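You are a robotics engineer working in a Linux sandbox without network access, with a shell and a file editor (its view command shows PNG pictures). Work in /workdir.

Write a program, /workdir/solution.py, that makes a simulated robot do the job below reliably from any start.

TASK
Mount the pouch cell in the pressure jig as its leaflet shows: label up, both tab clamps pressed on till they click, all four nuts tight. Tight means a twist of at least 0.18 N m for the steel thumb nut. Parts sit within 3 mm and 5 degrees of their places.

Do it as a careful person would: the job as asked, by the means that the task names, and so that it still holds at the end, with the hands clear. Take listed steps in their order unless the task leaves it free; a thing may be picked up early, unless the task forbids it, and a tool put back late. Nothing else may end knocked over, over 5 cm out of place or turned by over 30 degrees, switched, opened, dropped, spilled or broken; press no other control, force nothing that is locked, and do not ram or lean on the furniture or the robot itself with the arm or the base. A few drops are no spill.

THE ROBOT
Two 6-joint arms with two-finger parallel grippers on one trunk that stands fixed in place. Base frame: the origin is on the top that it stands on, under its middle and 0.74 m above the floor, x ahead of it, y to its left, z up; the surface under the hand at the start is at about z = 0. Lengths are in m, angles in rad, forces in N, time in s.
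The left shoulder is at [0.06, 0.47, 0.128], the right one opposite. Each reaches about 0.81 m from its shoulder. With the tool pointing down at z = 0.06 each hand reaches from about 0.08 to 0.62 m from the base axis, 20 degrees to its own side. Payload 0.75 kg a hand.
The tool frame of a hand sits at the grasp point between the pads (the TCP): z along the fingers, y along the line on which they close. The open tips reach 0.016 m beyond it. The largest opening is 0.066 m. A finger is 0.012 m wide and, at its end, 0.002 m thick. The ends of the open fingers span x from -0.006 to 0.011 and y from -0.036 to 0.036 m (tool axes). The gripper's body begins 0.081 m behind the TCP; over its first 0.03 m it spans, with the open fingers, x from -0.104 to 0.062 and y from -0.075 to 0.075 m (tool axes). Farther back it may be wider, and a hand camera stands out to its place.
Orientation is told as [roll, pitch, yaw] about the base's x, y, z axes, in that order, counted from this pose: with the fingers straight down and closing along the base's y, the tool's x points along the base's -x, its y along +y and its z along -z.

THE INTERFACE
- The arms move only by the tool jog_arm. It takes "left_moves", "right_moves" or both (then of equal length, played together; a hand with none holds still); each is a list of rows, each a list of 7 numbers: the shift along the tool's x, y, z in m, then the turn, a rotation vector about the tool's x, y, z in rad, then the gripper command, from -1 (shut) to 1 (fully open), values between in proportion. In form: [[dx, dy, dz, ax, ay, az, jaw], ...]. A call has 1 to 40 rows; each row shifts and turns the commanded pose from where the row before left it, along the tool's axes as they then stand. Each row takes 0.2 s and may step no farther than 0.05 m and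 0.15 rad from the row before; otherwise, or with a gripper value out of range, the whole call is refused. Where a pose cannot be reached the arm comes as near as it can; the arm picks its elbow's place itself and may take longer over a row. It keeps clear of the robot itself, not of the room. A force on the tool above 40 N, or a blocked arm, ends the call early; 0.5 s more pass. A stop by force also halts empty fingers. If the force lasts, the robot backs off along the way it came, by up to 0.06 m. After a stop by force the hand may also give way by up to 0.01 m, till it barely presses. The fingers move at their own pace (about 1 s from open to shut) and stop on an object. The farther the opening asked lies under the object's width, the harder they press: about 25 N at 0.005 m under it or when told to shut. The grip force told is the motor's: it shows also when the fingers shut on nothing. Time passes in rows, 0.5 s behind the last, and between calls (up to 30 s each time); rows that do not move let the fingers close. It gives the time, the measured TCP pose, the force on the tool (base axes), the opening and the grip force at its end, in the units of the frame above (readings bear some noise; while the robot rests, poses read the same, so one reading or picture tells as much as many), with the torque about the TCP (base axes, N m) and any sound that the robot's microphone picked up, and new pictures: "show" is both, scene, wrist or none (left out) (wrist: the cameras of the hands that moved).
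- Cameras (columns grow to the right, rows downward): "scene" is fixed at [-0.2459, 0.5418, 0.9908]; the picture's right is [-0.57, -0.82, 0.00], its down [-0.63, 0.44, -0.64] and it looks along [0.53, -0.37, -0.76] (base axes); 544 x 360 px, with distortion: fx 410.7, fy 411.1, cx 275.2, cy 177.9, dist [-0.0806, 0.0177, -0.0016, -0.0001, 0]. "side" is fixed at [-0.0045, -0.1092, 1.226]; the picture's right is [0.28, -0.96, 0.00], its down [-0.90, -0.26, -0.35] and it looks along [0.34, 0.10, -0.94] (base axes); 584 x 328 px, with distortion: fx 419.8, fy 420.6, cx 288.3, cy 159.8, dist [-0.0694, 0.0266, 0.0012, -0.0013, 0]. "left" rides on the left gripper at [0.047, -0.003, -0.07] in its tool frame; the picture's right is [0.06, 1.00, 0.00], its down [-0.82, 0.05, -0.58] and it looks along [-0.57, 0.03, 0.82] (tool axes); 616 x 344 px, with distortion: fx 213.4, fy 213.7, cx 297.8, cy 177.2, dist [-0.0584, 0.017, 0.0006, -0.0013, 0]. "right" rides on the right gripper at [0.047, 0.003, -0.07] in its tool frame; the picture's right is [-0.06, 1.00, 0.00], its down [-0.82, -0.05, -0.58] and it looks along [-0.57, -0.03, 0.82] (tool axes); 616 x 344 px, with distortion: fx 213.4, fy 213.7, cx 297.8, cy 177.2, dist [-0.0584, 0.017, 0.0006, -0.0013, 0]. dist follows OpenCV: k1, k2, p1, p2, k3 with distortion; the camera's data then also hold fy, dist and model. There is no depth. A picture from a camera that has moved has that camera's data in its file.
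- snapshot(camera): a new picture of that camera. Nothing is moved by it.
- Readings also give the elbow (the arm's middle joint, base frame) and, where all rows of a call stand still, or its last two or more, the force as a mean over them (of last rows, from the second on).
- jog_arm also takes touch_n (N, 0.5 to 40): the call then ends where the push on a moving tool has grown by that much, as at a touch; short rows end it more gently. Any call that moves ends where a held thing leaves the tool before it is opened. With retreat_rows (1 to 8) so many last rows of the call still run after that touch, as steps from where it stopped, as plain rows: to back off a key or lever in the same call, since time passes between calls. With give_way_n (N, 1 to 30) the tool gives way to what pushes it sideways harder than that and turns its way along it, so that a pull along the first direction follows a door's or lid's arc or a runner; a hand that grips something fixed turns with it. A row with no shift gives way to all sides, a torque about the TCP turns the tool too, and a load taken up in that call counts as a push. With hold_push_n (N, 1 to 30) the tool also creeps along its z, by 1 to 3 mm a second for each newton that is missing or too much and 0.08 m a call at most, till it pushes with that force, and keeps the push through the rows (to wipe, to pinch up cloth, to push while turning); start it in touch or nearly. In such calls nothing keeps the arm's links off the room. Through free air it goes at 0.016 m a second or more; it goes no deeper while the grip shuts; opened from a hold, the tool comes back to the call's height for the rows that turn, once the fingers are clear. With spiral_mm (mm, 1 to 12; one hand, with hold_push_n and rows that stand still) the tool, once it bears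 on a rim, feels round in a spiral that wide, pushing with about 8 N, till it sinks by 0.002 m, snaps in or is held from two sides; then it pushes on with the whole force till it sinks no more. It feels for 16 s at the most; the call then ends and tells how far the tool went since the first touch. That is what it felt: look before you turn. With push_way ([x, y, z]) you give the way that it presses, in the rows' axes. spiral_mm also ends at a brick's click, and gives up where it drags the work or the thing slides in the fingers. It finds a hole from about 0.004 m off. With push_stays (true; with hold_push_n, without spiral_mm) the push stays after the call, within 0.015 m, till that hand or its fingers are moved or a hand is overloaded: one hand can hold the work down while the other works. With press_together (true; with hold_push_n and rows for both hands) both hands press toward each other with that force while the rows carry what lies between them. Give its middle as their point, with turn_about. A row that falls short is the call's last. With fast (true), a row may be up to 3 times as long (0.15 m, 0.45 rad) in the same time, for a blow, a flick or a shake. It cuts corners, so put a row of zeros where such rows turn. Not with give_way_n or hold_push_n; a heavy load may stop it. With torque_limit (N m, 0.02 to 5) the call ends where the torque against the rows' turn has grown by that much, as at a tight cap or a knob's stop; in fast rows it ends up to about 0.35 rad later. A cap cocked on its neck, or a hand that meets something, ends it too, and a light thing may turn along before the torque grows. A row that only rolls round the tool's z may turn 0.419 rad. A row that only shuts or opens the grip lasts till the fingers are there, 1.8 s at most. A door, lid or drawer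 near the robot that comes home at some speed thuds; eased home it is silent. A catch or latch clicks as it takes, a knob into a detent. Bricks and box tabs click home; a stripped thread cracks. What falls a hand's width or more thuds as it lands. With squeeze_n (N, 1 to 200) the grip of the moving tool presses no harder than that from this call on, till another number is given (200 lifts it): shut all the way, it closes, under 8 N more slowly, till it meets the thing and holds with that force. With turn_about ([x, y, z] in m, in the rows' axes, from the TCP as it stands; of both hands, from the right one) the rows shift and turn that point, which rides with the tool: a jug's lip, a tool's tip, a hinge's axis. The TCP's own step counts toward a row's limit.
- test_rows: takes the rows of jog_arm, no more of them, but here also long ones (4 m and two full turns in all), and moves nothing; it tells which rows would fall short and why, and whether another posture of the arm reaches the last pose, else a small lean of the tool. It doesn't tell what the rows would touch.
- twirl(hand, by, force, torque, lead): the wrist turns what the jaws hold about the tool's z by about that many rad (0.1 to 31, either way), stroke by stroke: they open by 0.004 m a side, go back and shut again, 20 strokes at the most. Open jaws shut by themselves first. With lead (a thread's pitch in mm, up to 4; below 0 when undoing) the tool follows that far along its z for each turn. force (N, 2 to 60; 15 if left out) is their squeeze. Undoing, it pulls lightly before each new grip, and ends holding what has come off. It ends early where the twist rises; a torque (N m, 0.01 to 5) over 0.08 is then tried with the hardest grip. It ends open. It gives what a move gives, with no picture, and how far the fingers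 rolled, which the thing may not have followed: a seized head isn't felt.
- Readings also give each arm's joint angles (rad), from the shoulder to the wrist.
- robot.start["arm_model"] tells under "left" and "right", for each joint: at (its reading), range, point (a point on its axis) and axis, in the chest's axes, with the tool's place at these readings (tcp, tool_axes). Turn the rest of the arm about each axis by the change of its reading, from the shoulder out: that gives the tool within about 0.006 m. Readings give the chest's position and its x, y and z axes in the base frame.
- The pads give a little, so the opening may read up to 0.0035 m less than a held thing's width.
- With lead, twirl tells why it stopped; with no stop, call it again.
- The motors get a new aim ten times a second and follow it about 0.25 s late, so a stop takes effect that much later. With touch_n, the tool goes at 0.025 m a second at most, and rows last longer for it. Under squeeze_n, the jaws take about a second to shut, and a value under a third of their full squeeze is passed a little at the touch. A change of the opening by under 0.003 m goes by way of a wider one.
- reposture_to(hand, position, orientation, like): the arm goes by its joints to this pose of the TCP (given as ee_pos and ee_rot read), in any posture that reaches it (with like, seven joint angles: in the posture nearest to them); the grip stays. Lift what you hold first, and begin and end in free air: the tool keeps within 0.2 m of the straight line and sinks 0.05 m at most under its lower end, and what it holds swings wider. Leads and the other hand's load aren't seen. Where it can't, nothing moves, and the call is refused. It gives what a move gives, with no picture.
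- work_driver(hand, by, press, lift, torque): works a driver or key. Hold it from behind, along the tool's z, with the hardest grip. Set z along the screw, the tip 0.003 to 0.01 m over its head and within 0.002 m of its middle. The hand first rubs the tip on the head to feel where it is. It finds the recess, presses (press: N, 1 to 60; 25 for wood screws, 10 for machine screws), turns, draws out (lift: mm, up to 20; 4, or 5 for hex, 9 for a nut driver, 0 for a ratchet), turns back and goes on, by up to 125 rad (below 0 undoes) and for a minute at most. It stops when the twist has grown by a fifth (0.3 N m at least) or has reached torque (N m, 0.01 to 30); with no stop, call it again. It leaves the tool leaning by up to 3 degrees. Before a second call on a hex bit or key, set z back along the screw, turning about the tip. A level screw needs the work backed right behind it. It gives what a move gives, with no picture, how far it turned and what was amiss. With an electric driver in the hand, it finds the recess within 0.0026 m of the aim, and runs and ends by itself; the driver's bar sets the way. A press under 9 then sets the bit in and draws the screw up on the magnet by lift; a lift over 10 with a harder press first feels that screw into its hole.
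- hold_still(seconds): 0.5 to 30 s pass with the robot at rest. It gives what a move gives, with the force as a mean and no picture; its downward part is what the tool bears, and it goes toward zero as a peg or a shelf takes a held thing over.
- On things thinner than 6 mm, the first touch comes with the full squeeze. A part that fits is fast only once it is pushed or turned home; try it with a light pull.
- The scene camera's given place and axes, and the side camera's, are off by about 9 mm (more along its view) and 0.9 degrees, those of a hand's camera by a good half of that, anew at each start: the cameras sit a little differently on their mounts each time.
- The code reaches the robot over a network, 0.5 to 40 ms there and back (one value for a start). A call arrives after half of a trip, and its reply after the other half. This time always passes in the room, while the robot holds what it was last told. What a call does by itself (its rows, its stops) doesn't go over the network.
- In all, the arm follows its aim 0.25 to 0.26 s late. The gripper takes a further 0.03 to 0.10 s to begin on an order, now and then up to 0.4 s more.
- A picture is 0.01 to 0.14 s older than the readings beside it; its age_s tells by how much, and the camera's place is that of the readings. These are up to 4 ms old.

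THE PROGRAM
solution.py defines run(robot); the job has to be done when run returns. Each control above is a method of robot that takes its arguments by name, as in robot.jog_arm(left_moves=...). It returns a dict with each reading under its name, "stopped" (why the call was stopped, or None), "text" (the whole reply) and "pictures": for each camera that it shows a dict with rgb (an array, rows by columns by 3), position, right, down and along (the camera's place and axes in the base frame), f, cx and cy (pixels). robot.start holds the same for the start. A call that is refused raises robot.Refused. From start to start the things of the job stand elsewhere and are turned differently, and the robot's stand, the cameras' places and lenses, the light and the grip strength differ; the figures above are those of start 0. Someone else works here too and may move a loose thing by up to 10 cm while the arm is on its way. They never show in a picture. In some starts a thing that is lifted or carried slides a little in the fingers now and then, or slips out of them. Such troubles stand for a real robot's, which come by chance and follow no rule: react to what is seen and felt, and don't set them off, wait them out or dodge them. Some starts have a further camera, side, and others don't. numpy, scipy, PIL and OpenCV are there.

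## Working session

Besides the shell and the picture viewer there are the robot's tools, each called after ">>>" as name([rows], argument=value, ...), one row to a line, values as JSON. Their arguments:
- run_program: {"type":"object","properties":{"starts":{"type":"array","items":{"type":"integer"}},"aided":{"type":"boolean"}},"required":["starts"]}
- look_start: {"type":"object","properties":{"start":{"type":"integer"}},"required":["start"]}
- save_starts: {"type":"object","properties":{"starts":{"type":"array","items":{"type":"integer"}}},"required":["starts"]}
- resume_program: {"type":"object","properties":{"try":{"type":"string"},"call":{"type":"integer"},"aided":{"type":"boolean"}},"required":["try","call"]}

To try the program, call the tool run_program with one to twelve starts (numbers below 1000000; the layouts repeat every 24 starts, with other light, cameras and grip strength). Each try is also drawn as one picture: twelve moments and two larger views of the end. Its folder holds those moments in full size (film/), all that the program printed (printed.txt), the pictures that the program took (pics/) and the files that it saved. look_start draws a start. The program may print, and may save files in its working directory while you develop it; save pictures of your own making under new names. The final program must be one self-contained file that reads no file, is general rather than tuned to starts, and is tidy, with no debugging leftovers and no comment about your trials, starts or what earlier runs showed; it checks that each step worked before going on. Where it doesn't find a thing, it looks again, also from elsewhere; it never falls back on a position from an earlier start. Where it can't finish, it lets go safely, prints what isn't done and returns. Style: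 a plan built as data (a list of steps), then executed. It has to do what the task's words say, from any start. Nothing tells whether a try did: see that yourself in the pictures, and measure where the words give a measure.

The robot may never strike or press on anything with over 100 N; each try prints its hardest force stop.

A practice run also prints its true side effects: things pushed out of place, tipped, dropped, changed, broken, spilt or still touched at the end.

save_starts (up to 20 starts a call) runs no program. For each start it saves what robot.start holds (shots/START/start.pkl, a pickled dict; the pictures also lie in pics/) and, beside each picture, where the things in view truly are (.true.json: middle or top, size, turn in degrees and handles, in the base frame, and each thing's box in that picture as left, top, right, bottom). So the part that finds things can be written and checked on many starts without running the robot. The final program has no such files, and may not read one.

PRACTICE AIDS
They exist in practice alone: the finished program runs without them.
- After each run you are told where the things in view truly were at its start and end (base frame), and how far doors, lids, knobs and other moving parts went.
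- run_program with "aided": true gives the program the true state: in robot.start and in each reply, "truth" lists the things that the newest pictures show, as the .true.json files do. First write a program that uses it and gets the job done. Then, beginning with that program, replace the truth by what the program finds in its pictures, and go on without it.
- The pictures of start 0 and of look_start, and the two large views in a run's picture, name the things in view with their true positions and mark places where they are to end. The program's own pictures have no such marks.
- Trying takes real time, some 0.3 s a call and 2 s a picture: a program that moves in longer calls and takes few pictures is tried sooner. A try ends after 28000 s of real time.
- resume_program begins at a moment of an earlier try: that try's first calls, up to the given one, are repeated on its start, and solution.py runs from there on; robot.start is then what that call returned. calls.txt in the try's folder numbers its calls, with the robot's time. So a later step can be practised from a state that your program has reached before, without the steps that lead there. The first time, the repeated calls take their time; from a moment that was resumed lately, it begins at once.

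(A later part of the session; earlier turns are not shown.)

```bash
cd /workdir && cat src/70_job.py
```

```text
# ---------------------------------------------------------------- looking, taking and carrying

# Poses from which the table is surveyed: bearing and reach from the shoulder, height, turn, pitch and roll.
SURVEY = [(-0.4, 0.48, 0.16, 0.7, -0.3, 0), (-0.3, 0.36, 0.15, 0.7, -0.45, 0), (0.0, 0.36, 0.15, -0.7, -0.45, 0),
          (-0.5, 0.45, 0.18, -1.3, -0.1, 0.25), (-0.75, 0.42, 0.2, -2.2, -0.1, 0), (-1.1, 0.2, 0.15, 0, -0.45, 0),
          (-1.45, 0.33, 0.22, -0.3, -0.35, 0), (-1.3, 0.44, 0.16, -0.3, -0.45, 0), (-1.25, 0.5, 0.15, -0.4, -0.3, 0),
          (-1.2, 0.55, 0.18, -0.7, 0.15, 0), (-1.0, 0.55, 0.2, -0.7, 0.25, 0), (-0.8, 0.6, 0.15, 0, 0.3, 0),
          (-0.8, 0.55, 0.18, 0, 0.15, 0), (-1.0, 0.5, 0.18, 1.2, -0.1, -0.25), (-0.7, 0.42, 0.2, 2.7, -0.1, 0),
          (-0.75, 0.34, 0.17, 1.2, -0.2, 0.3), (-0.6, 0.2, 0.17, 0.4, -0.4, 0), (-0.8, 0.36, 0.3, 0, -0.15, 0)]

ALOOF = 0.18                # so high over the jig the hand is clear even of a plate that stands up between the posts

# Ways in which a part may have slid between the fingertips, in the tool frame; the first is not at all.
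SLIDES = [frame((x * MM, 0, PINCH_DEPTH + z * MM), about(1, degrees * DEG)) @ frame((0, 0, -PINCH_DEPTH))
          for degrees in (0, -12, 12, -26, 26) for x, z in ((0, 0), (-4, 0), (4, 0), (0, 4))]


class Handler:
    """Finds, takes and carries parts."""

    def __init__(self, robot):
        self.arm = Arm(robot)
        self.rig = self.arm.rig
        self.bench = None
        self.held = None        # the body between the fingers
        self.grip = None
        self.fallen = None      # the body that has left the fingers, till the jig has been searched for it

    def tour(self, nudge=0.0):
        """Pictures of the whole work area; a nudge takes them from other places."""
        views = []
        for bearing, reach, height, turn, pitch, roll in SURVEY:
            place = self.rig.kinematics.shoulder * [1, 1, 0] + about(2, bearing) @ [reach - abs(nudge) / 15, 0, height]
            self.arm.swing(pointing_down(place, bearing + turn + nudge, pitch, roll))
            views.append(self.arm.look())
        return views

    def get_bearings(self):
        """Learns the errors of the arm and its camera, and where all things lie."""
        self.arm.resync()
        views = self.tour()
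        self.rig.balance(views)
        matches = match_features(views)
        if calibrate(self.rig, views, matches) < 150:
            raise Trouble("the pictures of the table do not fit together")
        self.bench = Bench(level_on_mat(self.rig, views), self.rig.kinematics.shoulder)
        self.bench.search(JIG, Evidence(views, *WORK_AREA), views)
        for jig in self.bench.loose(JIG):
            calibrate(self.rig, views, matches, (JIG.shape, fit(JIG.shape, jig.pose, views, [], doubt_of(2, 2, 2, 2))))
        self.bench = Bench(level_on_mat(self.rig, views), self.rig.kinematics.shoulder)
        self.take_stock(views)

    def take_stock(self, views):
        """Forgets the loose parts that are no longer where they were, and searches for all missing ones."""
        for body in [body for kind in KINDS[1:] for body in self.bench.loose(kind)]:
            if self.bench.shown(body, best_views(views, body.skin, 4)) < Bench.CONVINCING:
                self.bench.bodies.remove(body)
        evidence = Evidence(views, *WORK_AREA)
        for kind in KINDS:
            self.bench.search(kind, evidence, views)
            log(kind.name,[(b.middle[:2]/MM,round(b.score,2).__float__()) for b in self.bench.loose(kind)]) #DBG

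    def raised(self, pose, height):
        """Poses that lead straight up to a height, drawn in where the reach ends."""
        poses = []
        for z in np.linspace(pose[2, 3], height, int(max(0, height - pose[2, 3]) / 0.03 + 1.9))[1:]:
            pose = shifted(pose, (z - pose[2, 3]) * UP)
            inward = 5 * MM * unit((self.rig.kinematics.shoulder - pose[:3, 3]) * [1, 1, 0])
            pose = next((drawn for n in range(12) if self.rig.joints(drawn := shifted(pose, n * inward)) is not None),
                        pose)
            poses.append(pose)
        return poses

    def travel(self, goal):
        """Goes to a pose by the lowest way that leaves room round the hand and its load."""
        planner = Planner(self.rig, self.bench, self.held)
        start, gape = self.arm.tool, max(self.arm.opening, self.arm.jaws)
        load = self.held and inverse(self.grip.hold)
        ends = [(pose[:3, 3], planner.passage(pose, gape, load) - 3 * MM) for pose in (start, goal)]

        def clear(tool):
            needed = min(15 * MM, *(room + 0.25 * length(tool[:3, 3] - place) for place, room in ends))
            return planner.passage(tool, gape, load) > needed

        for height in (0.0, 0.08, 0.12, 0.16, 0.2):
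            up, down = self.raised(start, height), [goal, *self.raised(goal, height)][::-1]
            across = np.linspace(self.arm.joints(up[-1]) if up else self.arm.q, self.arm.joints(down[0]), 25)
            if all(clear(self.rig.tool(q)) for q in across):
                break
        corners = [*up, *up[-1:], *down[:-1][:1], *down]
        self.arm.swing(*corners, step=0.031 if self.held else 0.04)

    def look_round(self, body, nearest=0.08):
        """Three pictures of a body from different sides."""
        self.arm.jaws = WIDEST
        poses = Planner(self.rig, self.bench, Body(body.kind, body.pose)).viewpoints(nearest)
        views = []
        for pose in sorted(poses, key=lambda pose: -self.arm.q[5] * self.rig.joints(pose)[5]):
            self.travel(pose)
            views.append(self.arm.look())
        return views

    def inspect(self, body):
        """Finds a loose body anew in close pictures; gives None if it is not there."""
        views = self.look_round(body)
        self.bench.bodies.remove(body)
        evidence = Evidence(views, body.middle[:2] - 0.05, body.middle[:2] + 0.05)
        free = length(evidence.places - body.middle[:2]) < 0.03
        found = [self.bench.examine(body.kind, [body.pose], views, on_floor=False),
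                 *[self.bench.examine(body.kind, poses, views) for poses in evidence.proposals(body.kind, free, 1)]]
        for jig in self.bench.loose(JIG):
            if length((jig.middle - body.middle)[:2]) < 0.08 and max(map(score_of, found)) < 0.55:
                found += self.bench.rummage(body.kind, jig, views)
        found = max(found, key=score_of)
        if body.kind is NUT:
            found = self.bench.sided(found, views)
        log(' inspect',body.kind.name,found.middle/MM,'moved',(found.middle-body.middle)/MM,'lean %.0f score %.2f'%(lean(found.pose)/DEG,found.score),NCALL);SHOW(views,found) #DBG
        if found.score < Bench.CONVINCING:
            return None
        self.bench.bodies.append(found)
        return found

    def seek(self, kind, nudge):
        """Searches the table again and, while one of a kind is still missing, the jig and the plates."""
        self.clear_off()
        self.take_stock(self.tour(nudge))
        for host in [body for other in (JIG, TOP_PLATE, PRESSURE_PLATE) for body in self.bench.loose(other)]:
            if self.bench.missing(kind):
                self.bench.bodies += self.bench.rummage(kind, host, self.look_round(host, ALOOF))
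                log(' rummaged',[(b.middle/MM,round(b.score,2).__float__()) for b in self.bench.loose(kind)],NCALL) #DBG

    def find(self, kind):
        """A loose part of a kind, freshly seen; one that lies on top of other things comes first."""
        def untroubled(body):
            return kind is PAD or sum(length(tool[:3, 3] - body.middle) < 0.025 for tool in self.bench.mishaps) < 2

        def urgency(body):
            return body.score + (self.bench.hover(kind, body.pose) > 8 * MM)

        for body in sorted(filter(untroubled, self.bench.loose(kind)), key=urgency)[-1:]:
            if body := self.inspect(body):
                return body
        for nudge in (0.0, 0.2, -0.2):
            self.seek(kind, nudge)
            for body in sorted(self.bench.loose(kind), key=urgency, reverse=True):
                if body := self.inspect(body):
                    return body
        raise Trouble(f"no loose {kind.name} is in sight")

    def clear_off(self):
        """Draws the empty hand up above everything."""
        if poses := self.raised(self.arm.tool, 0.19):
            self.arm.swing(*poses)
        self.arm.jaws = WIDEST

    def confirm(self, body):
        """Looks whether a body is still in its place, and sharpens its pose."""
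        view = self.arm.look()
        blockers = self.bench.near(body.middle, 0.06, body)
        pose = fit(body.kind.shape, body.pose, [view], blockers, doubt_of(2, 0.3, 0.5, 3))
        score = agreement(body.kind.shape, pose, [view], blockers)
        log('  confirm',(pose-body.pose)[:3,3]/MM,'%.2f'%score) #DBG
        body.pose = pose
        SHOW([view],body) #DBG
        if score < min(0.5 * body.score, 1.2 * Bench.CONVINCING):
            raise Trouble(f"the {body.kind.name} is no longer where it was")

    def take(self, body, grip):
        """Closes the fingers on a body and lifts it."""
        arm = self.arm
        arm.jaws = grip.gape
        self.travel(shifted(body.pose @ grip.taking, LIFT * UP))
        if abs(arm.opening - grip.gape) > 1.5 * MM:
            arm.open(grip.gape)
        self.confirm(body)
        arm.glide(shifted(body.pose @ grip.taking, 0.6 * LIFT * UP))
        arm.glide(shifted(body.pose @ grip.taking, 4 * MM * UP))
        self.confirm(body)
        around = body.pose @ grip.taking
        arm.settle(around, 0.7 * MM)
        if length(arm.miss(around)) > 4 * MM:
            raise Trouble(f"the fingers do not get down round the {body.kind.name}")
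        arm.open(grip.width - SQUEEZE)
        grip.hold = grip.hold @ twist(untwist(inverse(around) @ arm.tool) * [1, 0, 1, 0, 1, 0])
        self.held, self.grip = body, grip
        log('  closed %.1f %.1fN'%(arm.opening/MM,arm.reply['left_gripper_force'])) #DBG
        if not self.holding():
            raise Trouble(f"the fingers have not closed on the {body.kind.name} as they should")
        arm.glide(*self.raised(arm.tool, arm.tool[2, 3] + 0.9 * LIFT))
        self.check_hold(arm.look())

    def holding(self):
        return -4.5 * MM < self.arm.opening - self.grip.width < 2.5 * MM

    def check_hold(self, view, must_show=True):
        """Measures how the held part sits in the fingers; gives the angle by which it has turned in them."""
        body, grip, shape = self.held, self.grip, self.held.kind.shape
        if not self.holding():
            raise Trouble(f"the fingers do not hold the {body.kind.name} as they should")
        found = []
        for slide in SLIDES:
            pose = fit(shape, view.tool @ slide @ inverse(grip.hold), [view], [], doubt_of(2, 1, 4, 4), (8, 4, 2, 2))
            found.append((edge_agreement(shape, pose, [view], []), pose))
            if found[0][0] > 0.56:
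                break
        score, pose = clearly_best(found)
        d=untwist(grip.hold@inverse(view.tool)@pose);log('  hold',d[:3]/MM,d[3:]/DEG,'%.2f/%.2f n%d'%(score,found[0][0],len(found)),'open %.1f'%(self.arm.opening/MM),NCALL);SHOW([view],Body(body.kind,pose)) #DBG
        if score < Bench.CONVINCING:
            if must_show:
                raise Trouble(f"the {body.kind.name} is not to be seen in the fingers")
            return 0.0
        before, grip.hold = grip.hold, inverse(pose) @ view.tool
        body.pose = pose
        return length(untwist(inverse(before) @ grip.hold)[3:])

    def let_go(self, slack, rise=LIFT):
        """Opens the fingers a little and draws them off upward."""
        self.held.pose = self.arm.tool @ inverse(self.grip.hold)
        self.held = None
        self.arm.open(self.grip.width + slack)
        self.arm.glide(*self.raised(self.arm.tool, self.arm.tool[2, 3] + rise), step=12 * MM)

    def set_down(self):
        """Puts the held part on a free place."""
        for _ in range(3):
            end = Planner(self.rig, self.bench, self.held).landing(self.grip)
            self.travel(shifted(end @ self.grip.hold, LIFT * UP))
            if self.check_hold(self.arm.look(), must_show=False) < 4 * DEG:
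                break
        self.arm.glide(shifted(end @ self.grip.hold, 6 * MM * UP))
        self.arm.push(end @ self.grip.hold)
        self.let_go(12 * MM)

    def fetch(self, kind, seat):
        """Gets a part into the fingers, square for its seat; awkward ones are first set down handily."""
        body = self.find(kind)
        for _ in range(5):
            planner = Planner(self.rig, self.bench, body)
            direct = planner.choose([(seat @ spin, 0) for spin in kind.spins()], True)
            detour = None if direct and direct.cost < 6 else planner.detour()
            log(' plan',direct and round(direct.cost,1),detour and (round(detour.cost,1).item(),round(lean(body.pose@detour.hold)/DEG))) #DBG
            if direct and (not detour or direct.cost < detour.cost + 4):
                return self.take(body, direct)
            if not detour:
                break
            self.take(body, detour)
            self.set_down()
            body = self.inspect(body) or self.find(kind)
        body.score = 0.0
        raise Trouble(f"there is no way to grip the {kind.name}")

    def recover(self):
        """Gets the hand empty and above everything after an attempt that went wrong."""
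        arm = self.arm
        if self.bench:
            self.bench.mishaps.append(arm.goal)
        if self.held:
            self.held.pose = arm.tool @ inverse(self.grip.hold)
            if not self.holding():
                self.held.pose, self.held.score = self.bench.laid_flat(self.held.kind, self.held.pose), 1.0
                self.held, self.fallen = None, self.held
        if not self.held:
            arm.open(arm.opening + 8 * MM)
        for pose in self.raised(arm.tool, 0.16)[-1:]:
            arm.push(pose, 10 * MM)
        arm.resync()
        if self.held:
            self.set_down()
        self.clear_off()

    def lower_load(self):
        """Lowers a part that is still in the fingers till it touches."""
        if self.held:
            height = self.bench.hover(self.held.kind, self.arm.tool @ inverse(self.grip.hold))
            self.arm.push(shifted(self.arm.tool, -height * UP), touch_n=12)

    def release_load(self):
        if self.held:
            self.let_go(12 * MM)
```

```bash
cd /workdir && cat src/80_mount.py src/90_run.py; cat build.py
```

```text
# ---------------------------------------------------------------- mounting

NUDGES = MM * np.vstack([np.zeros((2, 3)), 0.7 * spokes(4), 1.4 * spokes(6)])
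GUIDE_MOUTH = 22 * MM       # over the base; from there the guides lead a pad or the cell down
LOWEST_TIP = 20.3 * MM      # with the fingertips any lower, the wide-open fingers come down on the posts
BLADE = 9 * MM
LEAD_IN = 3.5 * MM          # the bare tip of a post, over which a nut slides
PITCH = 1.25 * MM
# Ways in which the jig may have been pushed; the first is not at all.
SHOVES = [frame(offset, about(2, degrees * DEG))
          for degrees in (0, -7, 7) for offset in MM * np.vstack([np.zeros(3), 8 * spokes(6)])]
WOUND = 2.75                # how far the wrist rolls either way in a stroke
SLACK = 4.0                 # so many rad short of the top plate a nut is left until all are on
SNUG = 0.12                 # N m
TIGHT = 0.19, 0.25          # N m: the least that passes, and what is aimed for if the fingers have the strength
GRIP_LEVER = 0.0102         # the twist at which the fingers slip on a nut, for each newton of their squeeze


class Fitter(Handler):
    """Mounts parts on the jig."""

    def __init__(self, robot):
        super().__init__(robot)
        self.unsure = None          # the part last brought to the jig and its seat, till it is seen to sit there
        self.bites = {}             # for the nuts that resist: the wrist's angle at which the fingers catch the knurl

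    @property
    def jig(self):
        for jig in self.bench.loose(JIG):
            return jig
        raise Trouble("the jig is not in sight")

    def mounted(self, kind, place):
        return next((body for body in self.bench.bodies if body.kind is kind and body.seat is not None
                     and length(body.seat[:2, 3] - MM * np.array(place[:2])) < 5 * MM), None)

    def survey(self):
        self.get_bearings()
        if not self.refit_jig(self.look_round(self.jig)):
            raise Trouble("the jig is not where it seemed to be")

    def refit_jig(self, views):
        """Follows the jig by its own edges and those of the parts on it; tells whether the pictures show it."""
        jig = self.jig
        riders = [body for body in self.bench.bodies if body.seat is not None]
        whole = Shape(*JIG.shape.pieces,
                      *[piece.moved(body.seat) for body in riders for piece in body.kind.shape.pieces])
        blockers = self.bench.near(jig.middle, 0.1, jig, *riders)

        def fitted(start, doubt):
            pose = fit(whole, start, views, blockers, doubt, (8, 4, 2))
            return agreement(whole, pose, views, blockers), pose

        sliding, rocking = doubt_of(2, 0.01, 0.01, 1.5), doubt_of(2, 2, 2, 1.5)
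        score, pose = fitted(jig.pose, sliding)
        s0=score #DBG
        if score < 1.5 * Bench.CONVINCING:
            score, pose = clearly_best([(score, pose), *[fitted(jig.pose @ shove, sliding) for shove in SHOVES[1:]]])
        s1=score #DBG
        rocked = fitted(pose, rocking)
        tilted = len(views) > 1 and max(lean(pose), lean(rocked[1])) > 1 * DEG
        score, pose = max((score, pose), rocked, key=first) if tilted else clearly_best([(score, pose), rocked])
        d=untwist(inverse(jig.pose)@pose);log('  jig',d[:3]/MM,d[3:]/DEG,'%.2f %.2f %.2f'%(s0,s1,score)) #DBG
        if score > Bench.CONVINCING:
            jig.pose = pose
        for body in riders:
            body.pose = jig.pose @ body.seat
        return score > Bench.CONVINCING

    def recover(self):
        """Empties the hand, then makes sure of the jig: it may have been pushed, or a part may lie on it."""
        super().recover()
        for nudge in (0.0, 0.2, -0.2) if self.bench else ():
            if self.bench.loose(JIG) and self.review_jig():
                break
            views, before = self.tour(nudge), self.bench.loose(JIG)
            self.bench.bodies = [body for body in self.bench.bodies if body.kind is not JIG]
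            self.bench.search(JIG, Evidence(views, *WORK_AREA), views)
            self.bench.bodies += [] if self.bench.loose(JIG) else before

    def review_jig(self):
        """Looks at the jig, and on it for a part that fell near it; tells whether the pictures show the jig."""
        fallen, self.fallen = self.fallen, None
        if not fallen or length((fallen.middle - self.jig.middle)[:2]) > 0.13:
            return self.refit_jig(self.look_round(self.jig))
        self.bench.bodies.remove(fallen)
        views = self.look_round(self.jig, ALOOF)
        for found in self.bench.rummage(fallen.kind, self.jig, views):
            fallen.pose = found.pose
        log(' fallen',fallen.middle/MM,'lean %.0f'%(lean(fallen.pose)/DEG),['%.2f'%b.score for b in self.bench.last],NCALL);SHOW(views,fallen) #DBG
        self.bench.bodies.append(fallen)
        return self.refit_jig(views)

    def over(self, seat, height):
        """The tool pose that has the held part so high over its seat."""
        return self.jig.pose @ seat @ frame(height * UP, about(0, self.held.kind.dip)) @ self.grip.hold

    def height_over(self, seat):
        return (inverse(self.jig.pose @ seat) @ self.arm.tool @ inverse(self.grip.hold))[2, 3]

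    def insist_on_hold(self, least):
        """Makes sure that the part is still square in the fingers, and at least so deep between them."""
        overlap = FINGERTIP[2] - carry(inverse(self.grip.hold), self.held.kind.shape.top)[2]
        if overlap < least or lean(self.grip.hold) > 14 * DEG:
            raise Trouble(f"the {self.held.kind.name} has slid too far in the fingers")

    def sight(self):
        """Measures the held part and the jig in one picture, and gives that picture."""
        view = self.arm.look()
        self.check_hold(view)
        self.insist_on_hold(-MM)
        bare = in_sight(view, self.jig.skin, [(self.held.kind.shape, self.held.pose)])[1].mean()
        log('  bare %.2f'%bare) #DBG
        if bare > 0.2 and not self.refit_jig([view]):
            raise Trouble("the jig is not where it was")
        return view

    def bring(self, kind, place, mouth, release=0.0):
        """Fetches a part and holds it just over the mouth of its place; gives the seat with the turn chosen."""
        self.fetch(kind, self.jig.pose @ frame(MM * np.array(place) + release * UP, about(0, kind.dip)))
        self.insist_on_hold(2.2 * MM)
        seat = frame(MM * np.array(place)) @ turned(heading(inverse(self.jig.pose) @ self.grip.end))
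        self.unsure = self.held, seat
        among_posts = abs(place[1]) < 45
        above = self.over(seat, (POST_HEIGHT + 22 - place[2]) * MM if among_posts else mouth + 30 * MM)
        behind = above @ frame((-20 * MM, 0, 0))
        self.travel(behind if among_posts and self.rig.joints(behind) is not None else above)
        view = self.sight()
        if kind is NUT:
            post = self.jig.pose @ frame(seat[:3, 3] * [1, 1, 0])
            tip = fit(post_tip_shape(), post, [view], [(NUT.shape, self.held.pose)], doubt_of(1.5, 0.01, 0.01, 0.01))
            seat = shifted(seat, (inverse(post) @ tip)[:3, 3])
            log('  post',(inverse(post) @ tip)[:3, 3]/MM,'%.2f'%agreement(post_tip_shape(),tip,[view],[]),NCALL) #DBG
        self.arm.glide(shifted(self.over(seat, 0), (self.arm.tool - self.over(seat, 0))[2, 3] * UP),
                       self.over(seat, mouth + 7 * MM))
        self.check_hold(self.arm.look())
        return seat

    def enter(self, seat, mouth, depth):
        """Lowers the held part by some depth into the mouth of its seat; from the rim it lifts and tries beside."""
        for nudge in NUDGES:
            aimed = shifted(seat, nudge)
            self.arm.settle(self.over(aimed, mouth + 2 * MM), 0.7 * MM)
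            self.arm.push(self.over(aimed, mouth - depth))
            log('   enter',nudge[:2]/MM,self.arm.miss(self.over(seat, mouth - depth))/MM,self.arm.reply['left_ft_force']) #DBG
            short = self.arm.miss(self.over(seat, mouth - depth))
            if short[2] < 2.8 * MM and length(short[:2]) < 4 * MM:
                return
            self.arm.push(self.over(seat, mouth + 7 * MM))
            self.sight()
        raise Trouble(f"the {self.held.kind.name} does not go onto its seat")

    def sits(self, body, seat, views):
        """Whether pictures show a body on its seat; where they show it near there, that becomes its pose."""
        self.refit_jig(views)
        shape, blockers = body.kind.shape, self.bench.near(self.jig.middle, 0.1, body)
        pose = fit(shape, self.jig.pose @ seat, views, blockers, doubt_of(2, 2, 3, 3))
        score = agreement(shape, pose, views, blockers)
        off = inverse(self.jig.pose @ seat) @ pose
        d=untwist(off);log(' VERIFY',len(views),d[:3]/MM,d[3:]/DEG,'%.2f'%score,NCALL);SHOW(views,Body(body.kind,pose)) #DBG
        if score < (Bench.CERTAIN if len(views) == 1 else Bench.CONVINCING):
            return False
        body.pose, body.score = pose, score
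        raised = (carry(off, shape.skin) - shape.skin)[:, 2].max()
        return (length(off[:2, 3]) < 2.3 * MM and (not body.kind.period or abs(heading(off)) < 4 * DEG)
                and -3.5 * MM < raised < (2.2 if len(views) == 1 else 3.1) * MM)

    def verify(self, body, seat):
        """Books a body as mounted if it is seen on its seat, at a glance or from all round."""
        self.arm.open(WIDEST)
        body.seat = None
        if (self.sits(body, seat, [self.arm.look()])
                or self.sits(body, seat, self.look_round(Body(body.kind, self.jig.pose @ seat)))):
            body.seat, body.pose, self.unsure = seat, self.jig.pose @ seat, None
        return body.seat is not None

    def sits_after_all(self):
        """Whether the part of an attempt that went wrong has come to sit on its place nonetheless."""
        return self.unsure is not None and self.unsure[0] in self.bench.bodies and self.verify(*self.unsure)

    def see_home(self, body, seat, force):
        """Makes sure that a part just let go sits on its seat; if it only rides high it is pressed down."""
        if self.verify(body, seat):
            return
        if length((body.pose - self.jig.pose @ seat)[:2, 3]) < 3 * MM:
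            self.press_down(body, seat, force)
            if self.verify(body, seat):
                return
        raise Trouble(f"the {body.kind.name} does not sit on its place")

    def press_down(self, body, seat, force):
        """Presses on the middle of a body with the shut fingertips."""
        top = self.jig.pose @ seat @ frame(body.kind.shape.top)
        touch = Planner(self.rig, self.bench, body).poke(top)
        self.arm.open(POKING)
        self.travel(shifted(touch, 30 * MM * UP))
        self.arm.glide(shifted(touch, 10 * MM * UP))
        self.arm.push(shifted(touch, -MM * UP), 2 * MM)
        self.arm.press(force)
        log('   pressed',self.arm.miss(touch)/MM,self.arm.reply['left_ft_force']) #DBG
        self.arm.push(shifted(touch, 70 * MM * UP), 10 * MM)

    def lay_in(self, kind, place):
        """Lays a pad or the cell between the guides."""
        if self.sits_after_all():
            return
        mouth = GUIDE_MOUTH - place[2] * MM
        seat = self.bring(kind, place, mouth + 5.5 * MM, mouth)
        body, tip = self.held, carry(self.grip.hold, FINGERTIP * UP)
        if abs(tip[1]) > 4 * MM:
            raise Trouble(f"the {kind.name} has slid too far in the fingers")
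        release = max(LOWEST_TIP - tip[2] - seat[2, 3], MM)
        self.arm.settle(self.over(seat, mouth + 4.5 * MM), 0.6 * MM)
        self.arm.push(self.over(seat, release), 3 * MM)
        log('   laid','%.1f'%(release/MM),tip/MM,self.arm.miss(self.over(seat,release))/MM,self.arm.reply['left_ft_force']) #DBG
        self.let_go(4 * MM, 80 * MM)
        self.see_home(body, seat, 3)

    def clip_on(self, kind, place):
        """Presses a clamp onto its terminal till it clicks; one that will not is taken off and put on anew."""
        if clamp := self.mounted(kind, place):
            clamp.seat = None
        if not self.sits_after_all():
            seat = self.bring(kind, place, BLADE)
            clamp, catches = self.held, self.arm.catches
            self.enter(seat, BLADE, 6.5 * MM)
            self.arm.push(self.over(seat, -1.5 * MM), 2 * MM)
            log('   clip',self.arm.miss(self.over(seat,0))/MM,self.arm.reply['left_ft_force']) #DBG
            for _ in range(3):
                if self.arm.catches <= catches:
                    self.arm.press(4)
                    log('   clip +',self.arm.miss(self.over(seat,0))/MM,self.arm.reply['left_ft_force']) #DBG
            self.let_go(5 * MM, 50 * MM)
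            self.see_home(clamp, seat, 10)
        self.keep_clipped()

    def keep_clipped(self):
        """Presses on the mounted clamps in turn till all their catches have been heard to take."""
        clamps = [body for body in reversed(self.bench.bodies)
                  if body.kind in (RED_CLAMP, BLACK_CLAMP) and body.seat is not None]
        for force, clamp in itertools.product((10, 18), clamps):
            if self.arm.catches < len(clamps):
                self.press_down(clamp, clamp.seat, force)
        if self.arm.catches < len(clamps):
            raise Trouble("a clamp does not click onto its terminal")

    def thread_on(self, kind, place):
        """Lowers a plate or a spring down the posts."""
        if self.sits_after_all():
            return
        mouth = (POST_HEIGHT - place[2]) * MM
        seat = self.bring(kind, place, mouth)
        body = self.held
        self.enter(seat, mouth, 7 * MM)
        self.arm.push(self.over(seat, 0), 5 * MM)
        log('   down',self.arm.miss(self.over(seat,0))/MM,self.arm.reply['left_ft_force']) #DBG
        if self.height_over(seat) > 4 * MM:
            raise Trouble(f"the {kind.name} does not go all the way down")
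        self.let_go(7 * MM, mouth + 20 * MM)
        if not self.verify(body, seat):
            raise Trouble(f"the {kind.name} does not sit on its place")

    def round_nut(self, nut, start, end, pitch=0.0, step=0.4):
        """Joint angles that take the fingers round a nut, from one angle of the wrist to another."""
        def tool(yaw, sunk):
            return (nut.pose @ pointing_down(MM * np.array(NUT_PINCH.point) - sunk * UP, yaw)
                    @ frame((-NUT_PINCH.ahead * MM, 0, -PINCH_DEPTH)))

        straight = self.rig.kinematics.bearing(nut.middle) - heading(nut.pose)
        straight -= self.arm.joints(tool(straight, 0))[5]
        return [self.arm.joints(tool(straight + angle, pitch * (start - angle) / (2 * np.pi)))
                for angle in np.linspace(start, end, int(abs(end - start) / step) + 2)]

    def spot_nut(self, nut):
        """Finds a nut on its post anew, and with it the axis to turn about."""
        view = self.arm.look()
        self.refit_jig([view])
        seen = fit(NUT.shape, nut.pose, [view], [], doubt_of(2, 1, 0.3, 1), (10, 5, 2))
        score = edge_agreement(NUT.shape, seen, [view], [])
        off = (inverse(nut.pose) @ seen)[:3, 3]
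        log('   nut',off/MM,'z %.1f %.2f'%((nut.seat[2,3]+off[2])/MM,score),NCALL,TRUTH(self,nut));SHOW([view],Body(NUT,seen)) #DBG
        if score < Bench.CONVINCING or length(off[:2]) > 4 * MM:
            raise Trouble("the nut is not to be seen on its post")
        if abs(off[2]) > 1.8 * MM:      # for less, the count of turns tells its height better
            nut.seat = shifted(nut.seat, 0.7 * off[2] * UP)
        nut.pose = self.jig.pose @ nut.seat @ frame(off * [1, 1, 0])

    def reach_nut(self, nut):
        """Brings the open fingers, wound back, round a nut on its post."""
        arm = self.arm
        arm.jaws = (NUT_PINCH.width + 14) * MM
        start = np.clip(self.bites.pop(nut, WOUND), 0, WOUND)
        self.travel(shifted(self.rig.tool(self.round_nut(nut, start, start)[0]), LIFT * UP))
        self.spot_nut(nut)
        around = self.rig.tool(self.round_nut(nut, start, start)[0])
        arm.glide(shifted(around, 16 * MM * UP))
        arm.glide(around)
        arm.settle(around, MM)
        self.spot_nut(nut)

    def wind_back(self, nut):
        self.arm.jaws = (NUT_PINCH.width + 10) * MM
        self.arm.follow(self.round_nut(nut, self.arm.q[5], WOUND), wait=2, fast=True)
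        log('   back',self.arm.miss(self.arm.goal)/MM) #DBG
        self.arm.learn()
        self.spot_nut(nut)

    def turn_nut(self, nut, angle, torque, step):
        """Grips a nut and turns it on by an angle; gives the angle at which it resisted that torque, or infinity."""
        arm, start = self.arm, self.arm.q[5]
        arm.open(NUT_PINCH.width * MM - SQUEEZE)
        if abs(arm.opening - (NUT_PINCH.width - 1) * MM) > 3 * MM:
            raise Trouble("the fingers have not closed on the nut")
        log('   grip %.1f %.1fN'%(arm.opening/MM,arm.reply['left_gripper_force']),carry(inverse(arm.tool),nut.middle)/MM,arm.reply['left_ft_force']) #DBG
        arm.follow(self.round_nut(nut, start, start - angle, PITCH, step), fast=True, torque_limit=torque)
        free = start - arm.q[5] if arm.resisted else np.inf
        log('   turn',nut.seat[:2,3]/MM,'%.2f of %.1f lim %.2f %s z %.2f T %.3f op %.1f'%(start-arm.q[5],angle,torque,arm.resisted,nut.seat[2,3]/MM,arm.reply['left_torque'][2],arm.opening/MM),carry(inverse(arm.tool),nut.middle)/MM,arm.reply['left_ft_force']) #DBG
        if arm.resisted and torque > SNUG:
            # The wrist overruns the stop and comes back, which may undo the nut a little.
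            way, opening = self.round_nut(nut, arm.q[5], arm.q[5] - 0.24, PITCH, step), arm.opening
            arm.play([arm.aim + q - way[0] for q in way[1:]])
            slipped = arm.opening > opening + 0.7 * MM
            self.bites[nut] = start - free if slipped else arm.q[5]
            log('   on %.2f T %.3f op %.1f'%(start-arm.q[5],arm.reply['left_torque'][2],arm.opening/MM),carry(inverse(arm.tool),nut.middle)/MM,arm.reply['left_ft_force']) #DBG
        sunk = frame(PITCH * (arm.q[5] - start) / (2 * np.pi) * UP)
        nut.seat, nut.pose = nut.seat @ sunk, nut.pose @ sunk
        return free

    def leave_nut(self):
        self.arm.open((NUT_PINCH.width + 12) * MM)
        self.arm.push(shifted(self.arm.tool, LIFT * UP), 10 * MM)
        self.arm.resync()

    def screw_on(self, kind, place):
        """Sets a nut on its post and runs it down to just over the top plate, which is to stay level."""
        self.sits_after_all()
        nut = self.mounted(kind, place)
        if nut and self.verify(nut, nut.seat):
            self.reach_nut(nut)
        else:
            seat = self.bring(kind, (*place[:2], POST_HEIGHT - LEAD_IN / MM), LEAD_IN)
            self.enter(seat, LEAD_IN, 4.5 * MM)
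            nut, self.held, self.unsure = self.held, None, None
            nut.seat, nut.pose = frame((*MM * np.array(place[:2]), seat[2, 3])), self.jig.pose @ seat
        for _ in range(12):
            left = angle_to(nut, place) - SLACK
            stroke = np.clip(left, 0.1, self.arm.q[5] + WOUND)
            resisted = self.turn_nut(nut, stroke, SNUG, 0.4 if left > 5 else 0.25) < np.inf
            if left < stroke + 0.3 or resisted and left < 6:
                return self.leave_nut()
            self.wind_back(nut)
        raise Trouble("the nut does not run down its post")

    def tighten(self, places):
        """Gives the nuts a short stroke each, round after round, till in one round all resist almost at once."""
        due = places
        for torque in np.linspace(np.clip(GRIP_LEVER * self.arm.strength, *TIGHT), TIGHT[0], 20).tolist():
            free = []
            for place in due:
                nut = self.mounted(NUT, place)
                self.reach_nut(nut)
                stroke = np.clip(0.3 * angle_to(nut, place) + 1, 0.8, 2.2)
                free.append(self.turn_nut(nut, stroke, torque, 0.07 * stroke / 0.8))
                self.leave_nut()
            if due == places and max(free) < 0.22:
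                return print(f"All four nuts resist a twist of {torque:.2f} N m.")
            due = [place for place, angle in zip(due, free) if angle == np.inf] or places
        raise Trouble("the nuts do not get tight")


def angle_to(nut, place):
    """How far a nut has to be turned to come down to a place."""
    return 2 * np.pi * (nut.seat[2, 3] - place[2] * MM) / PITCH


# ---------------------------------------------------------------- the plan

ATTEMPTS = 7


@dataclass
class Step:
    words: str
    action: object      # a method of Fitter; it raises Trouble unless it sees or feels that it has worked
    arguments: tuple = ()


def build_plan():
    """The steps in the leaflet's order; places are in mm from the middle of the cell's bed."""
    posts = list(enumerate(POSTS, 1))
    return [
        Step("look the table over", Fitter.survey),
        Step("lay in the lower pad", Fitter.lay_in, (PAD, (0, 0, 0))),
        Step("lay in the cell, label up", Fitter.lay_in, (CELL, (0, 0, 8))),
        Step("press on the red clamp", Fitter.clip_on, (RED_CLAMP, (16, -68.5, 13.5))),
        Step("press on the black clamp", Fitter.clip_on, (BLACK_CLAMP, (-16, -68.5, 13.5))),
        Step("lay in the upper pad", Fitter.lay_in, (PAD, (0, 0, 18))),
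        Step("put on the pressure plate", Fitter.thread_on, (PRESSURE_PLATE, (0, 0, 26))),
        *[Step(f"put on spring {n}", Fitter.thread_on, (SPRING, (*post, 34.5))) for n, post in posts],
        Step("put on the top plate", Fitter.thread_on, (TOP_PLATE, (0, 0, 64))),
        *[Step(f"screw on nut {n}", Fitter.screw_on, (NUT, (*post, 72))) for n, post in posts],
        Step("tighten the nuts crosswise", Fitter.tighten, ([(*post, 72) for post in POSTS],)),
        Step("see that both clamps hold", Fitter.keep_clipped),
    ]


LEAVING = [Step("lower what is still held", Fitter.lower_load), Step("let go", Fitter.release_load),
           Step("draw the hand clear", Fitter.clear_off)]


def succeeds(robot, words, action, *arguments):
    try:
        action(*arguments)
    except (Trouble, robot.Refused, ArithmeticError, LookupError, ValueError, cv2.error) as trouble:
        if not isinstance(trouble,Trouble): log('CRASH',traceback.format_exc()) #DBG
        print(f"{words}: {trouble}")
        log('TROUBLE',words,trouble,NCALL,[f.name for f in traceback.extract_tb(trouble.__traceback__)][1:]) #DBG
        return False
    return True


def carry_out(robot, fitter, step):
    """Tries a step till it has worked; after each failure the hand is emptied and drawn clear."""
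    for _ in range(ATTEMPTS):
        if succeeds(robot, step.words, step.action, fitter, *step.arguments):
            return True
        if not any(succeeds(robot, "get clear", fitter.recover) for _ in range(3)):
            break
    return False


def run(robot):
    fitter = Fitter(robot)
    steps = build_plan()
    steps = BEGIN(fitter, steps) #DBG
    while steps and carry_out(robot, fitter, steps[0]):
        steps.pop(0)
        DONE(fitter, steps) #DBG
    for step in LEAVING:
        succeeds(robot, step.words, step.action, fitter)
    print("Not done: " + "; ".join(step.words for step in steps) if steps else "The cell is mounted.")
"""build.py [extra files]: concatenates src/*.py (+ extras) into solution.py; with no extras the #DBG lines are left out"""
import sys,glob
text=''.join(open(f).read() for f in sorted(glob.glob('src/*.py'))+sys.argv[1:])
if len(sys.argv)==1: text=''.join(l for l in text.splitlines(True) if '#DBG' not in l)
open('solution.py','w').write(text)
```

```bash
cd /workdir && ls runs | grep ^039 ; grep -n "black" -B1 -A8 runs/039_start131/log.txt | sed -n 1,90p | cut -c1-200; cat src/50_plan.py
```

```text
039_start120
039_start121
039_start122
039_start123
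039_start124
039_start125
039_start126
039_start127
039_start128
039_start129
039_start130
039_start131
8-spring [(array([363.8, -53.4]), 0.48), (array([429.1,   4.3]), 0.5), (array([261.8, -14.9]), 0.53), (array([191.6,  19.1]), 0.55)]
9:black tab clamp [(array([479.7,  24.9]), 0.31)]
10-thumb nut [(array([529.9, -21.8]), 0.57), (array([504.8, -69.6]), 0.57), (array([145.8, 108.4]), 0.58), (array([373.2,  -9.2]), 0.71)]
11-  jig [0.2 0.1 0. ] [-0. -0. -0.] 0.57 0.57 0.57
12-== lay in the lower pad [43] 71.1 05:25
13- inspect silicone pad [301.2  65.4  10.3] moved [-0.3  0.1  0.2] lean 0 score 0.58 [49]
14- plan 0.5 None
15-  confirm [-0.2  0.4  0.2] 0.60
16-  confirm [-0.  -0.7  0. ] 0.66
17-   settle 0.8 [-0.3  0.4  1. ] bias [ 0.1 -0.1 -1.7]
--
76- VERIFY 1 [ 0.6 -0.6  1.2] [ 1.3 -2.2  0.7] 0.55 [144]
77:== press on the black clamp [144] 219.5 05:28
78: inspect black tab clamp [479.8  25.   20.2] moved [0.  0.1 0.2] lean 25 score 0.38 [150]
79- plan None (5.2, 27)
80-  confirm [ 0.1  0.3 -0.1] 0.59
81-  confirm [-0.4  0.4 -0. ] 0.04
82:TROUBLE press on the black clamp the black tab clamp is no longer where it was [155] ['clip_on', 'bring', 'fetch', 'take', 'confirm']
83-  jig [-0.3 -0.6  0. ] [-0.  0.  0.] 0.43 0.43 0.43
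84: inspect black tab clamp [484.6  30.2  18.7] moved [ 5.2  4.4 -1.5] lean 89 score 0.37 [171]
85- plan None (1.2, 12)
86-  confirm [ 0.1 -0.2  0. ] 0.53
87-  confirm [ 0.2 -0.1  0.1] 0.55
88-   settle 0.8 [0.8 0.  0.3] bias [ 0.  -1.4  0. ]
89-  closed 25.9 32.9N
90-  hold [-0.  -0.4  0.1] [ 1.6 -0.9  0.9] 0.65/0.65 n1 open 25.9 [181]
91-  hold [ 0.  0. -0.] [ 0.2 -0.   0.2] 0.70/0.70 n1 open 25.9 [183]
92: inspect black tab clamp [411.7 334.3  19.1] moved [-0.6  0.  -0.2] lean 90 score 0.37 [193]
93- plan None (1.7, 35)
94-  confirm [-0.1  0.1 -0. ] 0.34
95-  confirm [-0.1  0.1  0.1] 0.35
96-   settle 0.8 [-0.6  0.1 -0.4] bias [-0.6 -0.5 -1.2]
97-  closed 17.8 23.5N
98-  hold [ 0.  -0.6 -1.1] [-3.2 -0.4  0.5] 0.54/0.54 n20 open 17.8 [203]
99-  hold [ 0.1 -0.7 -0.1] [-0.3  0.1  0.1] 0.55/0.55 n20 open 17.8 [205]
100: inspect black tab clamp [411.2 338.   19.8] moved [ 0.9 -1.8 -1.9] lean 25 score 0.38 [215]
101- plan 0.8 None
102-  confirm [-0.1  0.3 -0.1] 0.69
103-  confirm [ 0.  -0.1 -0. ] 0.64
104-   settle 0.7 [ 0.2  0.1 -0.3] bias [-0.5 -0.6 -1.3]
105-  closed 18.1 23.0N
106-  hold [ 0.1 -0.  -0.2] [-1.2 -0.3 -0.3] 0.64/0.64 n1 open 18.1 [224]
107-  hold [ 0.   0.2 -0.1] [ 0.3 -0.1 -0.1] 0.62/0.62 n1 open 18.1 [226]
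108-  bare 0.42


# ---------------------------------------------------------------- choosing grips

WIDEST = 0.066
POKING = 0.004              # the opening with which the fingertips press on something
STEEPEST = 63 * DEG
LIFT = 0.04
SQUEEZE = 0.008             # so far under a part's width the fingers press their hardest
SWAY = 0.07                 # the hand is given this much more room for each metre behind the fingers
WAIST_ROOM = 0.075          # the open hand is kept this far from the arm's upright axis,
FOOT_ROOM = 0.115, 0.093    # and out of a drum of this radius and height round it
LEAFLET_SLANT = 60 * DEG    # it leans back from somewhere behind the mat
CLUTTER_HEIGHT = 0.085      # allowed for on either side of the mat


@dataclass
class Grip:
    taking: np.ndarray      # the tool's pose in the part's frame before the fingers close
    hold: np.ndarray        # the same once they have closed and drawn the part square
    width: float
    gape: float             # the opening with which the fingers come down
    end: np.ndarray         # the part's pose where it is let go
    cost: float             # how awkward it is to take the part so


@functools.cache
def holds(kind):
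    """All ways to hold a kind: the tool poses in its frame, the widths, and which of them serve to mount it."""
    found = []
    for pinch in kind.pinches:
        square = about(2, np.pi / 2 * (not pinch.axis)) @ about(0, np.pi / 2 * (pinch.axis == 2))
        spins = [turned(yaw) for yaw in np.arange(0, 360, 15 if pinch.axis is None else 360) * DEG]
        flips = [0] if len(spins) > 1 else [0, np.pi]
        for spin, flip, pitch in itertools.product(spins, flips, np.arange(0, 360, 5) * DEG):
            pose = (spin @ frame(MM * np.array(pinch.point), square @ about(1, pitch) @ about(2, flip))
                    @ frame((-pinch.ahead * MM, 0, -PINCH_DEPTH)))
            if hand(round(pinch.width) + 6).distance(carry(inverse(pose), kind.shape.skin)).min() > 1.5 * MM:
                upright = about(0, kind.dip)[2] @ pose[:3, 2] < -0.999
                found.append((pose, pinch.width * MM, pinch.mounts and upright))
    return [np.array(column) for column in zip(*found)]


class Planner:
    """Weighs tool poses by reach, slant and room round the hand."""

    def __init__(self, rig, bench, part):
        self.rig, self.bench, self.part, self.mat, self.floor = rig, bench, part, bench.mat.pose, bench.floor
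        skins = np.vstack([body.skin for body in bench.bodies if body is not part])
        self.obstacles = skins[skins[:, 2] > MAT_TOP + 0.5 * MM]
        on_mat = carry(inverse(self.mat), (part or bench.mat).skin)
        self.fence = np.maximum(MAT_HALF + MM * np.array([25, 38]),
                                [on_mat[:, 0].max() + 15 * MM, np.abs(on_mat[:, 1]).max() + 6 * MM])

    def room(self, tool, gape):
        """How near the hand comes to things, to the table, or to what may stand beyond the mat."""
        shape = hand(round(gape / MM))
        points = carry(tool, shape.points)
        height = points[:, 2] - self.floor(points - MM * np.sign(points - self.mat[:3, 3]))
        q = self.rig.joints(tool, 0.0)
        if q is None or height.min() < 0.5 * MM:
            return -np.inf
        x, y, z = carry(inverse(self.mat), points).T
        inside = np.minimum(self.fence[0] - x + z / np.tan(LEAFLET_SLANT),
                            np.maximum(self.fence[1] - np.abs(y), z - CLUTTER_HEIGHT))
        near = carry(inverse(tool), self.obstacles)
        near = near[length(near[:, :2]) < np.where(near[:, 2] < -0.03, 0.15, 0.09)]
        spread = carry(self.rig.kinematics.forward(q), hand(round(WIDEST / MM)).points)
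        radii = self.rig.kinematics.distance(spread)
        from_foot = np.maximum(radii - FOOT_ROOM[0], spread[:, 2] - FOOT_ROOM[1]).min()
        return min(inside.min(), radii.min() - WAIST_ROOM, from_foot,
                   (height - sway(shape.points))[sway(shape.points) > 0].min(),
                   (shape.distance(near) - sway(near)).min() if len(near) else 1,
                   *(solid.distance(carry(inverse(pose), points[shape.points[:, 2] > -0.02])).min()
                     for solid, pose in self.bench.near(tool[:3, 3], 0.04, self.part, self.bench.mat)))

    def passage(self, tool, gape, load):
        """The room round the hand and, if `load` gives its pose in the tool frame, round the held part."""
        room = min(self.room(tool, gape), tool[2, 3] - 22 * MM)
        if load is not None:
            part = Body(self.part.kind, tool @ load)
            near = self.obstacles[length(self.obstacles - part.middle) < 0.12]
            room = min(room, part.skin[:, 2].min() - MAT_TOP, *np.sort(part.distance(near))[:1])
        return room

    def mishaps_near(self, tool):
        return sum(length((tool - other)[:3, 3] * [1, 1, 0.3]) < 0.025
                   and length(rotvec(tool[:3, :3].T @ other[:3, :3])) < 0.4 for other in self.bench.mishaps)

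    def strain(self, tool):
        """The cost of a pose for the arm alone; it has to be reached from above."""
        q = self.rig.joints(tool, 0.06)
        if q is None or self.rig.joints(shifted(tool, LIFT * UP), 0.06) is None:
            return np.inf
        return ((lean(tool) / (30 * DEG)) ** 2 + (tool[2, 1] / 0.25) ** 2 + 0.15 * q[5] ** 2 + 0.3 * q[3] ** 2
                + 0.6 * (q[2] < 0.65) + 4 * (self.rig.joints(tool) is None) + 3 * self.mishaps_near(tool))

    def viewpoints(self, nearest):
        """Three tool poses over the part, with the camera on different sides of it."""
        middle = self.part.middle
        distances = np.arange(nearest, 0.21, 0.02)
        for pitch, roll, distance, side in sorted(
                itertools.product(np.arange(-45, 70, 5) * DEG, (0, -0.3, 0.3), distances, (0, -1, 1)),
                key=lambda choice: np.abs(choice) @ [1, 1.5, 8, 0.3] + (choice[2] > 0.15)):
            over = pointing_down(middle, self.rig.kinematics.bearing(middle), pitch, roll) @ frame((0, 0, -distance))
            poses = [over @ turned(side + turn * (1.9 - 0.7 * abs(side))) for turn in np.linspace(-1, 1, 9)]
            if (all(self.rig.joints(pose) is not None and not self.mishaps_near(pose) for pose in poses[::4])
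                    and all(self.room(pose, WIDEST) > 12 * MM for pose in poses)):
                return poses[::4]
        raise Trouble(f"the {self.part.kind.name} cannot be looked at closely")

    def poke(self, top):
        """The best tool pose that has the shut fingertips on a spot."""
        tools = [top @ pointing_down(np.zeros(3), yaw, pitch) @ frame(-FINGERTIP)
                 for yaw in np.arange(0, 360, 45) * DEG for pitch in (0, -0.2, 0.2)]
        cost, tool = min(((self.strain(tool) + crowding(self.room(tool, POKING)), tool) for tool in tools), key=first)
        if cost == np.inf:
            raise Trouble(f"there is no room to press on the {self.part.kind.name}")
        return tool

    def choose(self, ends, straight, skew=0.0):
        """The best grip with which the part can be taken and brought to one of the (pose, cost) ends.

        With a skew the fingers come down turned by that angle, and turn the part as they close.
        """
        poses, widths, mounting = holds(self.part.kind)
        squared = frame(self.part.middle) @ turned(skew) @ shifted(self.part.pose, -self.part.middle)
        tools = squared @ poses
        usable = (tools[:, 2, 2] < -np.cos(STEEPEST)) & (np.abs(tools[:, 2, 1]) < 0.5) & (mounting | (not straight))
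        lopsided = (length(poses[:, :3] @ (0, 0, PINCH_DEPTH, 1) - self.part.kind.shape.middle) / 0.015) ** 2
        best, least = None, 50.0
        for strain, i in sorted((self.strain(tools[i]) + lopsided[i], i) for i in np.flatnonzero(usable)):
            if strain >= least:
                break
            taking, tool, gape = self.approach(tools[i], widths[i] + 0.02 * abs(skew),
                                               -tools[i][:3, 2] if straight else UP)
            options = [(cost + self.strain(end @ poses[i]), end) for end, cost in ends
                       if strain + taking + cost < least and (end @ poses[i])[2, 2] < -np.cos(STEEPEST)]
            hold = inverse(squared) @ tool
            for cost, end in sorted(options, key=first)[:6]:
                cost += strain + taking
                if cost < least and (cost := cost + crowding(self.room(end @ hold, widths[i] + 4 * MM))) < least:
                    best, least = Grip(inverse(self.part.pose) @ tool, hold, widths[i], gape, end,
                                       strain + taking + 10 * abs(skew)), cost
        return best

    def detour(self):
        """The best grip with which to take the part and set it down handily."""
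        ends, grips = self.stopovers(next(self.free_spots())), []
        for skew in (0.0, -0.25, 0.25, -0.45, 0.45):
            if all(grip.cost > 10 * abs(skew) + 4 for grip in grips) and (grip := self.choose(ends, False, skew)):
                grips.append(grip)
        return min(grips, key=lambda grip: grip.cost, default=None)

    def approach(self, tool, width, upward):
        """The cost, pose and opening for a pinch; where room is short it is taken higher and opened less."""
        best = (np.inf, tool, width)
        for (rise, shallow), (slack, narrow) in itertools.product(
                ((0, 0), (0.8, 0.3), (1.6, 0.7), (3.2, 2.5), (4.8, 9)), ((15, 0), (10, 0.3), (6, 1))):
            if shallow + narrow < best[0] and width + slack * MM < WIDEST + MM:
                raised, gape = shifted(tool, rise * MM * upward), width + slack * MM
                best = min(best, (shallow + narrow + crowding(self.room(raised, gape)), raised, gape), key=first)
        return best

    def stopovers(self, spot, *more):
        """(pose, cost) for each way to let the part go just over a spot so that it can be taken better."""
        kind = self.part.kind
        (axis, handiest), *others = kind.ways
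        ways = [(kind.lying(axis, degrees), 0) for degrees in {0, handiest / 2, handiest, 180 * kind.flips}]
        ways += [(kind.lying(axis, degrees), 13 if degrees < 180 else 32) for axis, degrees in others]
        if not others:      # a flat part that is let go on its edge at a slant tips over by itself
            ways += [(kind.lying(edge, flip + slant), 3)
                     for edge, flip, slant in itertools.product((0, 1), {0, 180 * kind.flips}, (-25, 25))]
        ends = [(frame(spot + MM * UP) @ turned(yaw) @ pose, cost)
                for pose, cost in [*ways, *more] for yaw in np.arange(0, 360, 30) * DEG]
        return [(end, cost + self.unhandiness(end)) for end, cost in ends]

    def unhandiness(self, end):
        """The cost of leaving the part on its side, or turned just as it is now."""
        if lean(end) > 70 * DEG:
            return min(self.uprighting(end), 12)
        return 3 * (self.part.kind is CELL and abs(heading(end @ inverse(self.part.pose))) < 25 * DEG)

    def uprighting(self, pose):
        """The cost of the slanted grip with which the part can be set upright from a lying pose."""
        tool = (pointing_down(carry(pose, self.part.kind.shape.middle), np.arctan2(pose[1, 2], pose[0, 2]), -45 * DEG)
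                @ frame((-3.5 * MM, 0, -PINCH_DEPTH)))
        return self.strain(tool) + crowding(self.room(tool, 0.04))

    def landing(self, grip):
        """The best pose in which to set the part down as it is now held."""
        as_held = shifted(self.part.pose, -np.array([*self.part.middle[:2], self.part.skin[:, 2].min()]))
        best, least = None, np.inf
        for spot in self.free_spots():
            options = []
            for end, cost in self.stopovers(spot, (as_held, 34)):
                lowest = carry(end @ grip.hold, hand(round(grip.width / MM) + 4).points)[:, 2].min()
                drop = max(0, spot[2] + MM - lowest)
                options.append((cost + drop / MM + self.strain(end @ grip.hold), shifted(end, drop * UP)))
            for cost, end in sorted(options, key=first):
                if cost < least and (cost := cost + crowding(self.room(end @ grip.hold, grip.width + 4 * MM))) < least:
                    best, least = end, cost
            if least < 25:
                break
        if best is None:
            raise Trouble(f"there is no room to set the {self.part.kind.name} down")
        return best

    def free_spots(self):
        """A few level places within easy reach, far from all things and near the part; the best first."""
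        grid = np.array([[x, y, 0] for x in np.arange(0.1, 0.5, 0.01) for y in np.arange(0, 0.48, 0.01)])
        gap = cKDTree(self.obstacles[:, :2]).query(grid[:, :2])[0]
        tall = cKDTree(self.obstacles[self.obstacles[:, 2] > 0.05, :2]).query(grid[:, :2])[0]
        edge = np.abs((np.abs(carry(inverse(self.mat), grid)[:, :2]) - MAT_HALF).max(1))
        reach = self.rig.kinematics.distance(grid)
        worth = (np.minimum(gap, 0.06) + 0.5 * np.minimum(tall, 0.12) - 0.06 * length(grid - self.part.middle)
                 - (edge < 0.028) - (reach > 0.5) - (reach < 0.22))
        for _ in range(3):
            spot = grid[np.argmax(worth)]
            yield spot + self.floor(spot) * UP
            worth -= length(grid - spot) < 0.05


def sway(points):
    return SWAY * np.maximum(-0.05 - points[:, 2], 0)


def crowding(room):
    return 5 * np.exp(-room / (2.5 * MM)) + 0.5 * np.exp(-room / (10 * MM)) if room > -1.5 * MM else np.inf


def first(pair):
    return pair[0]
```

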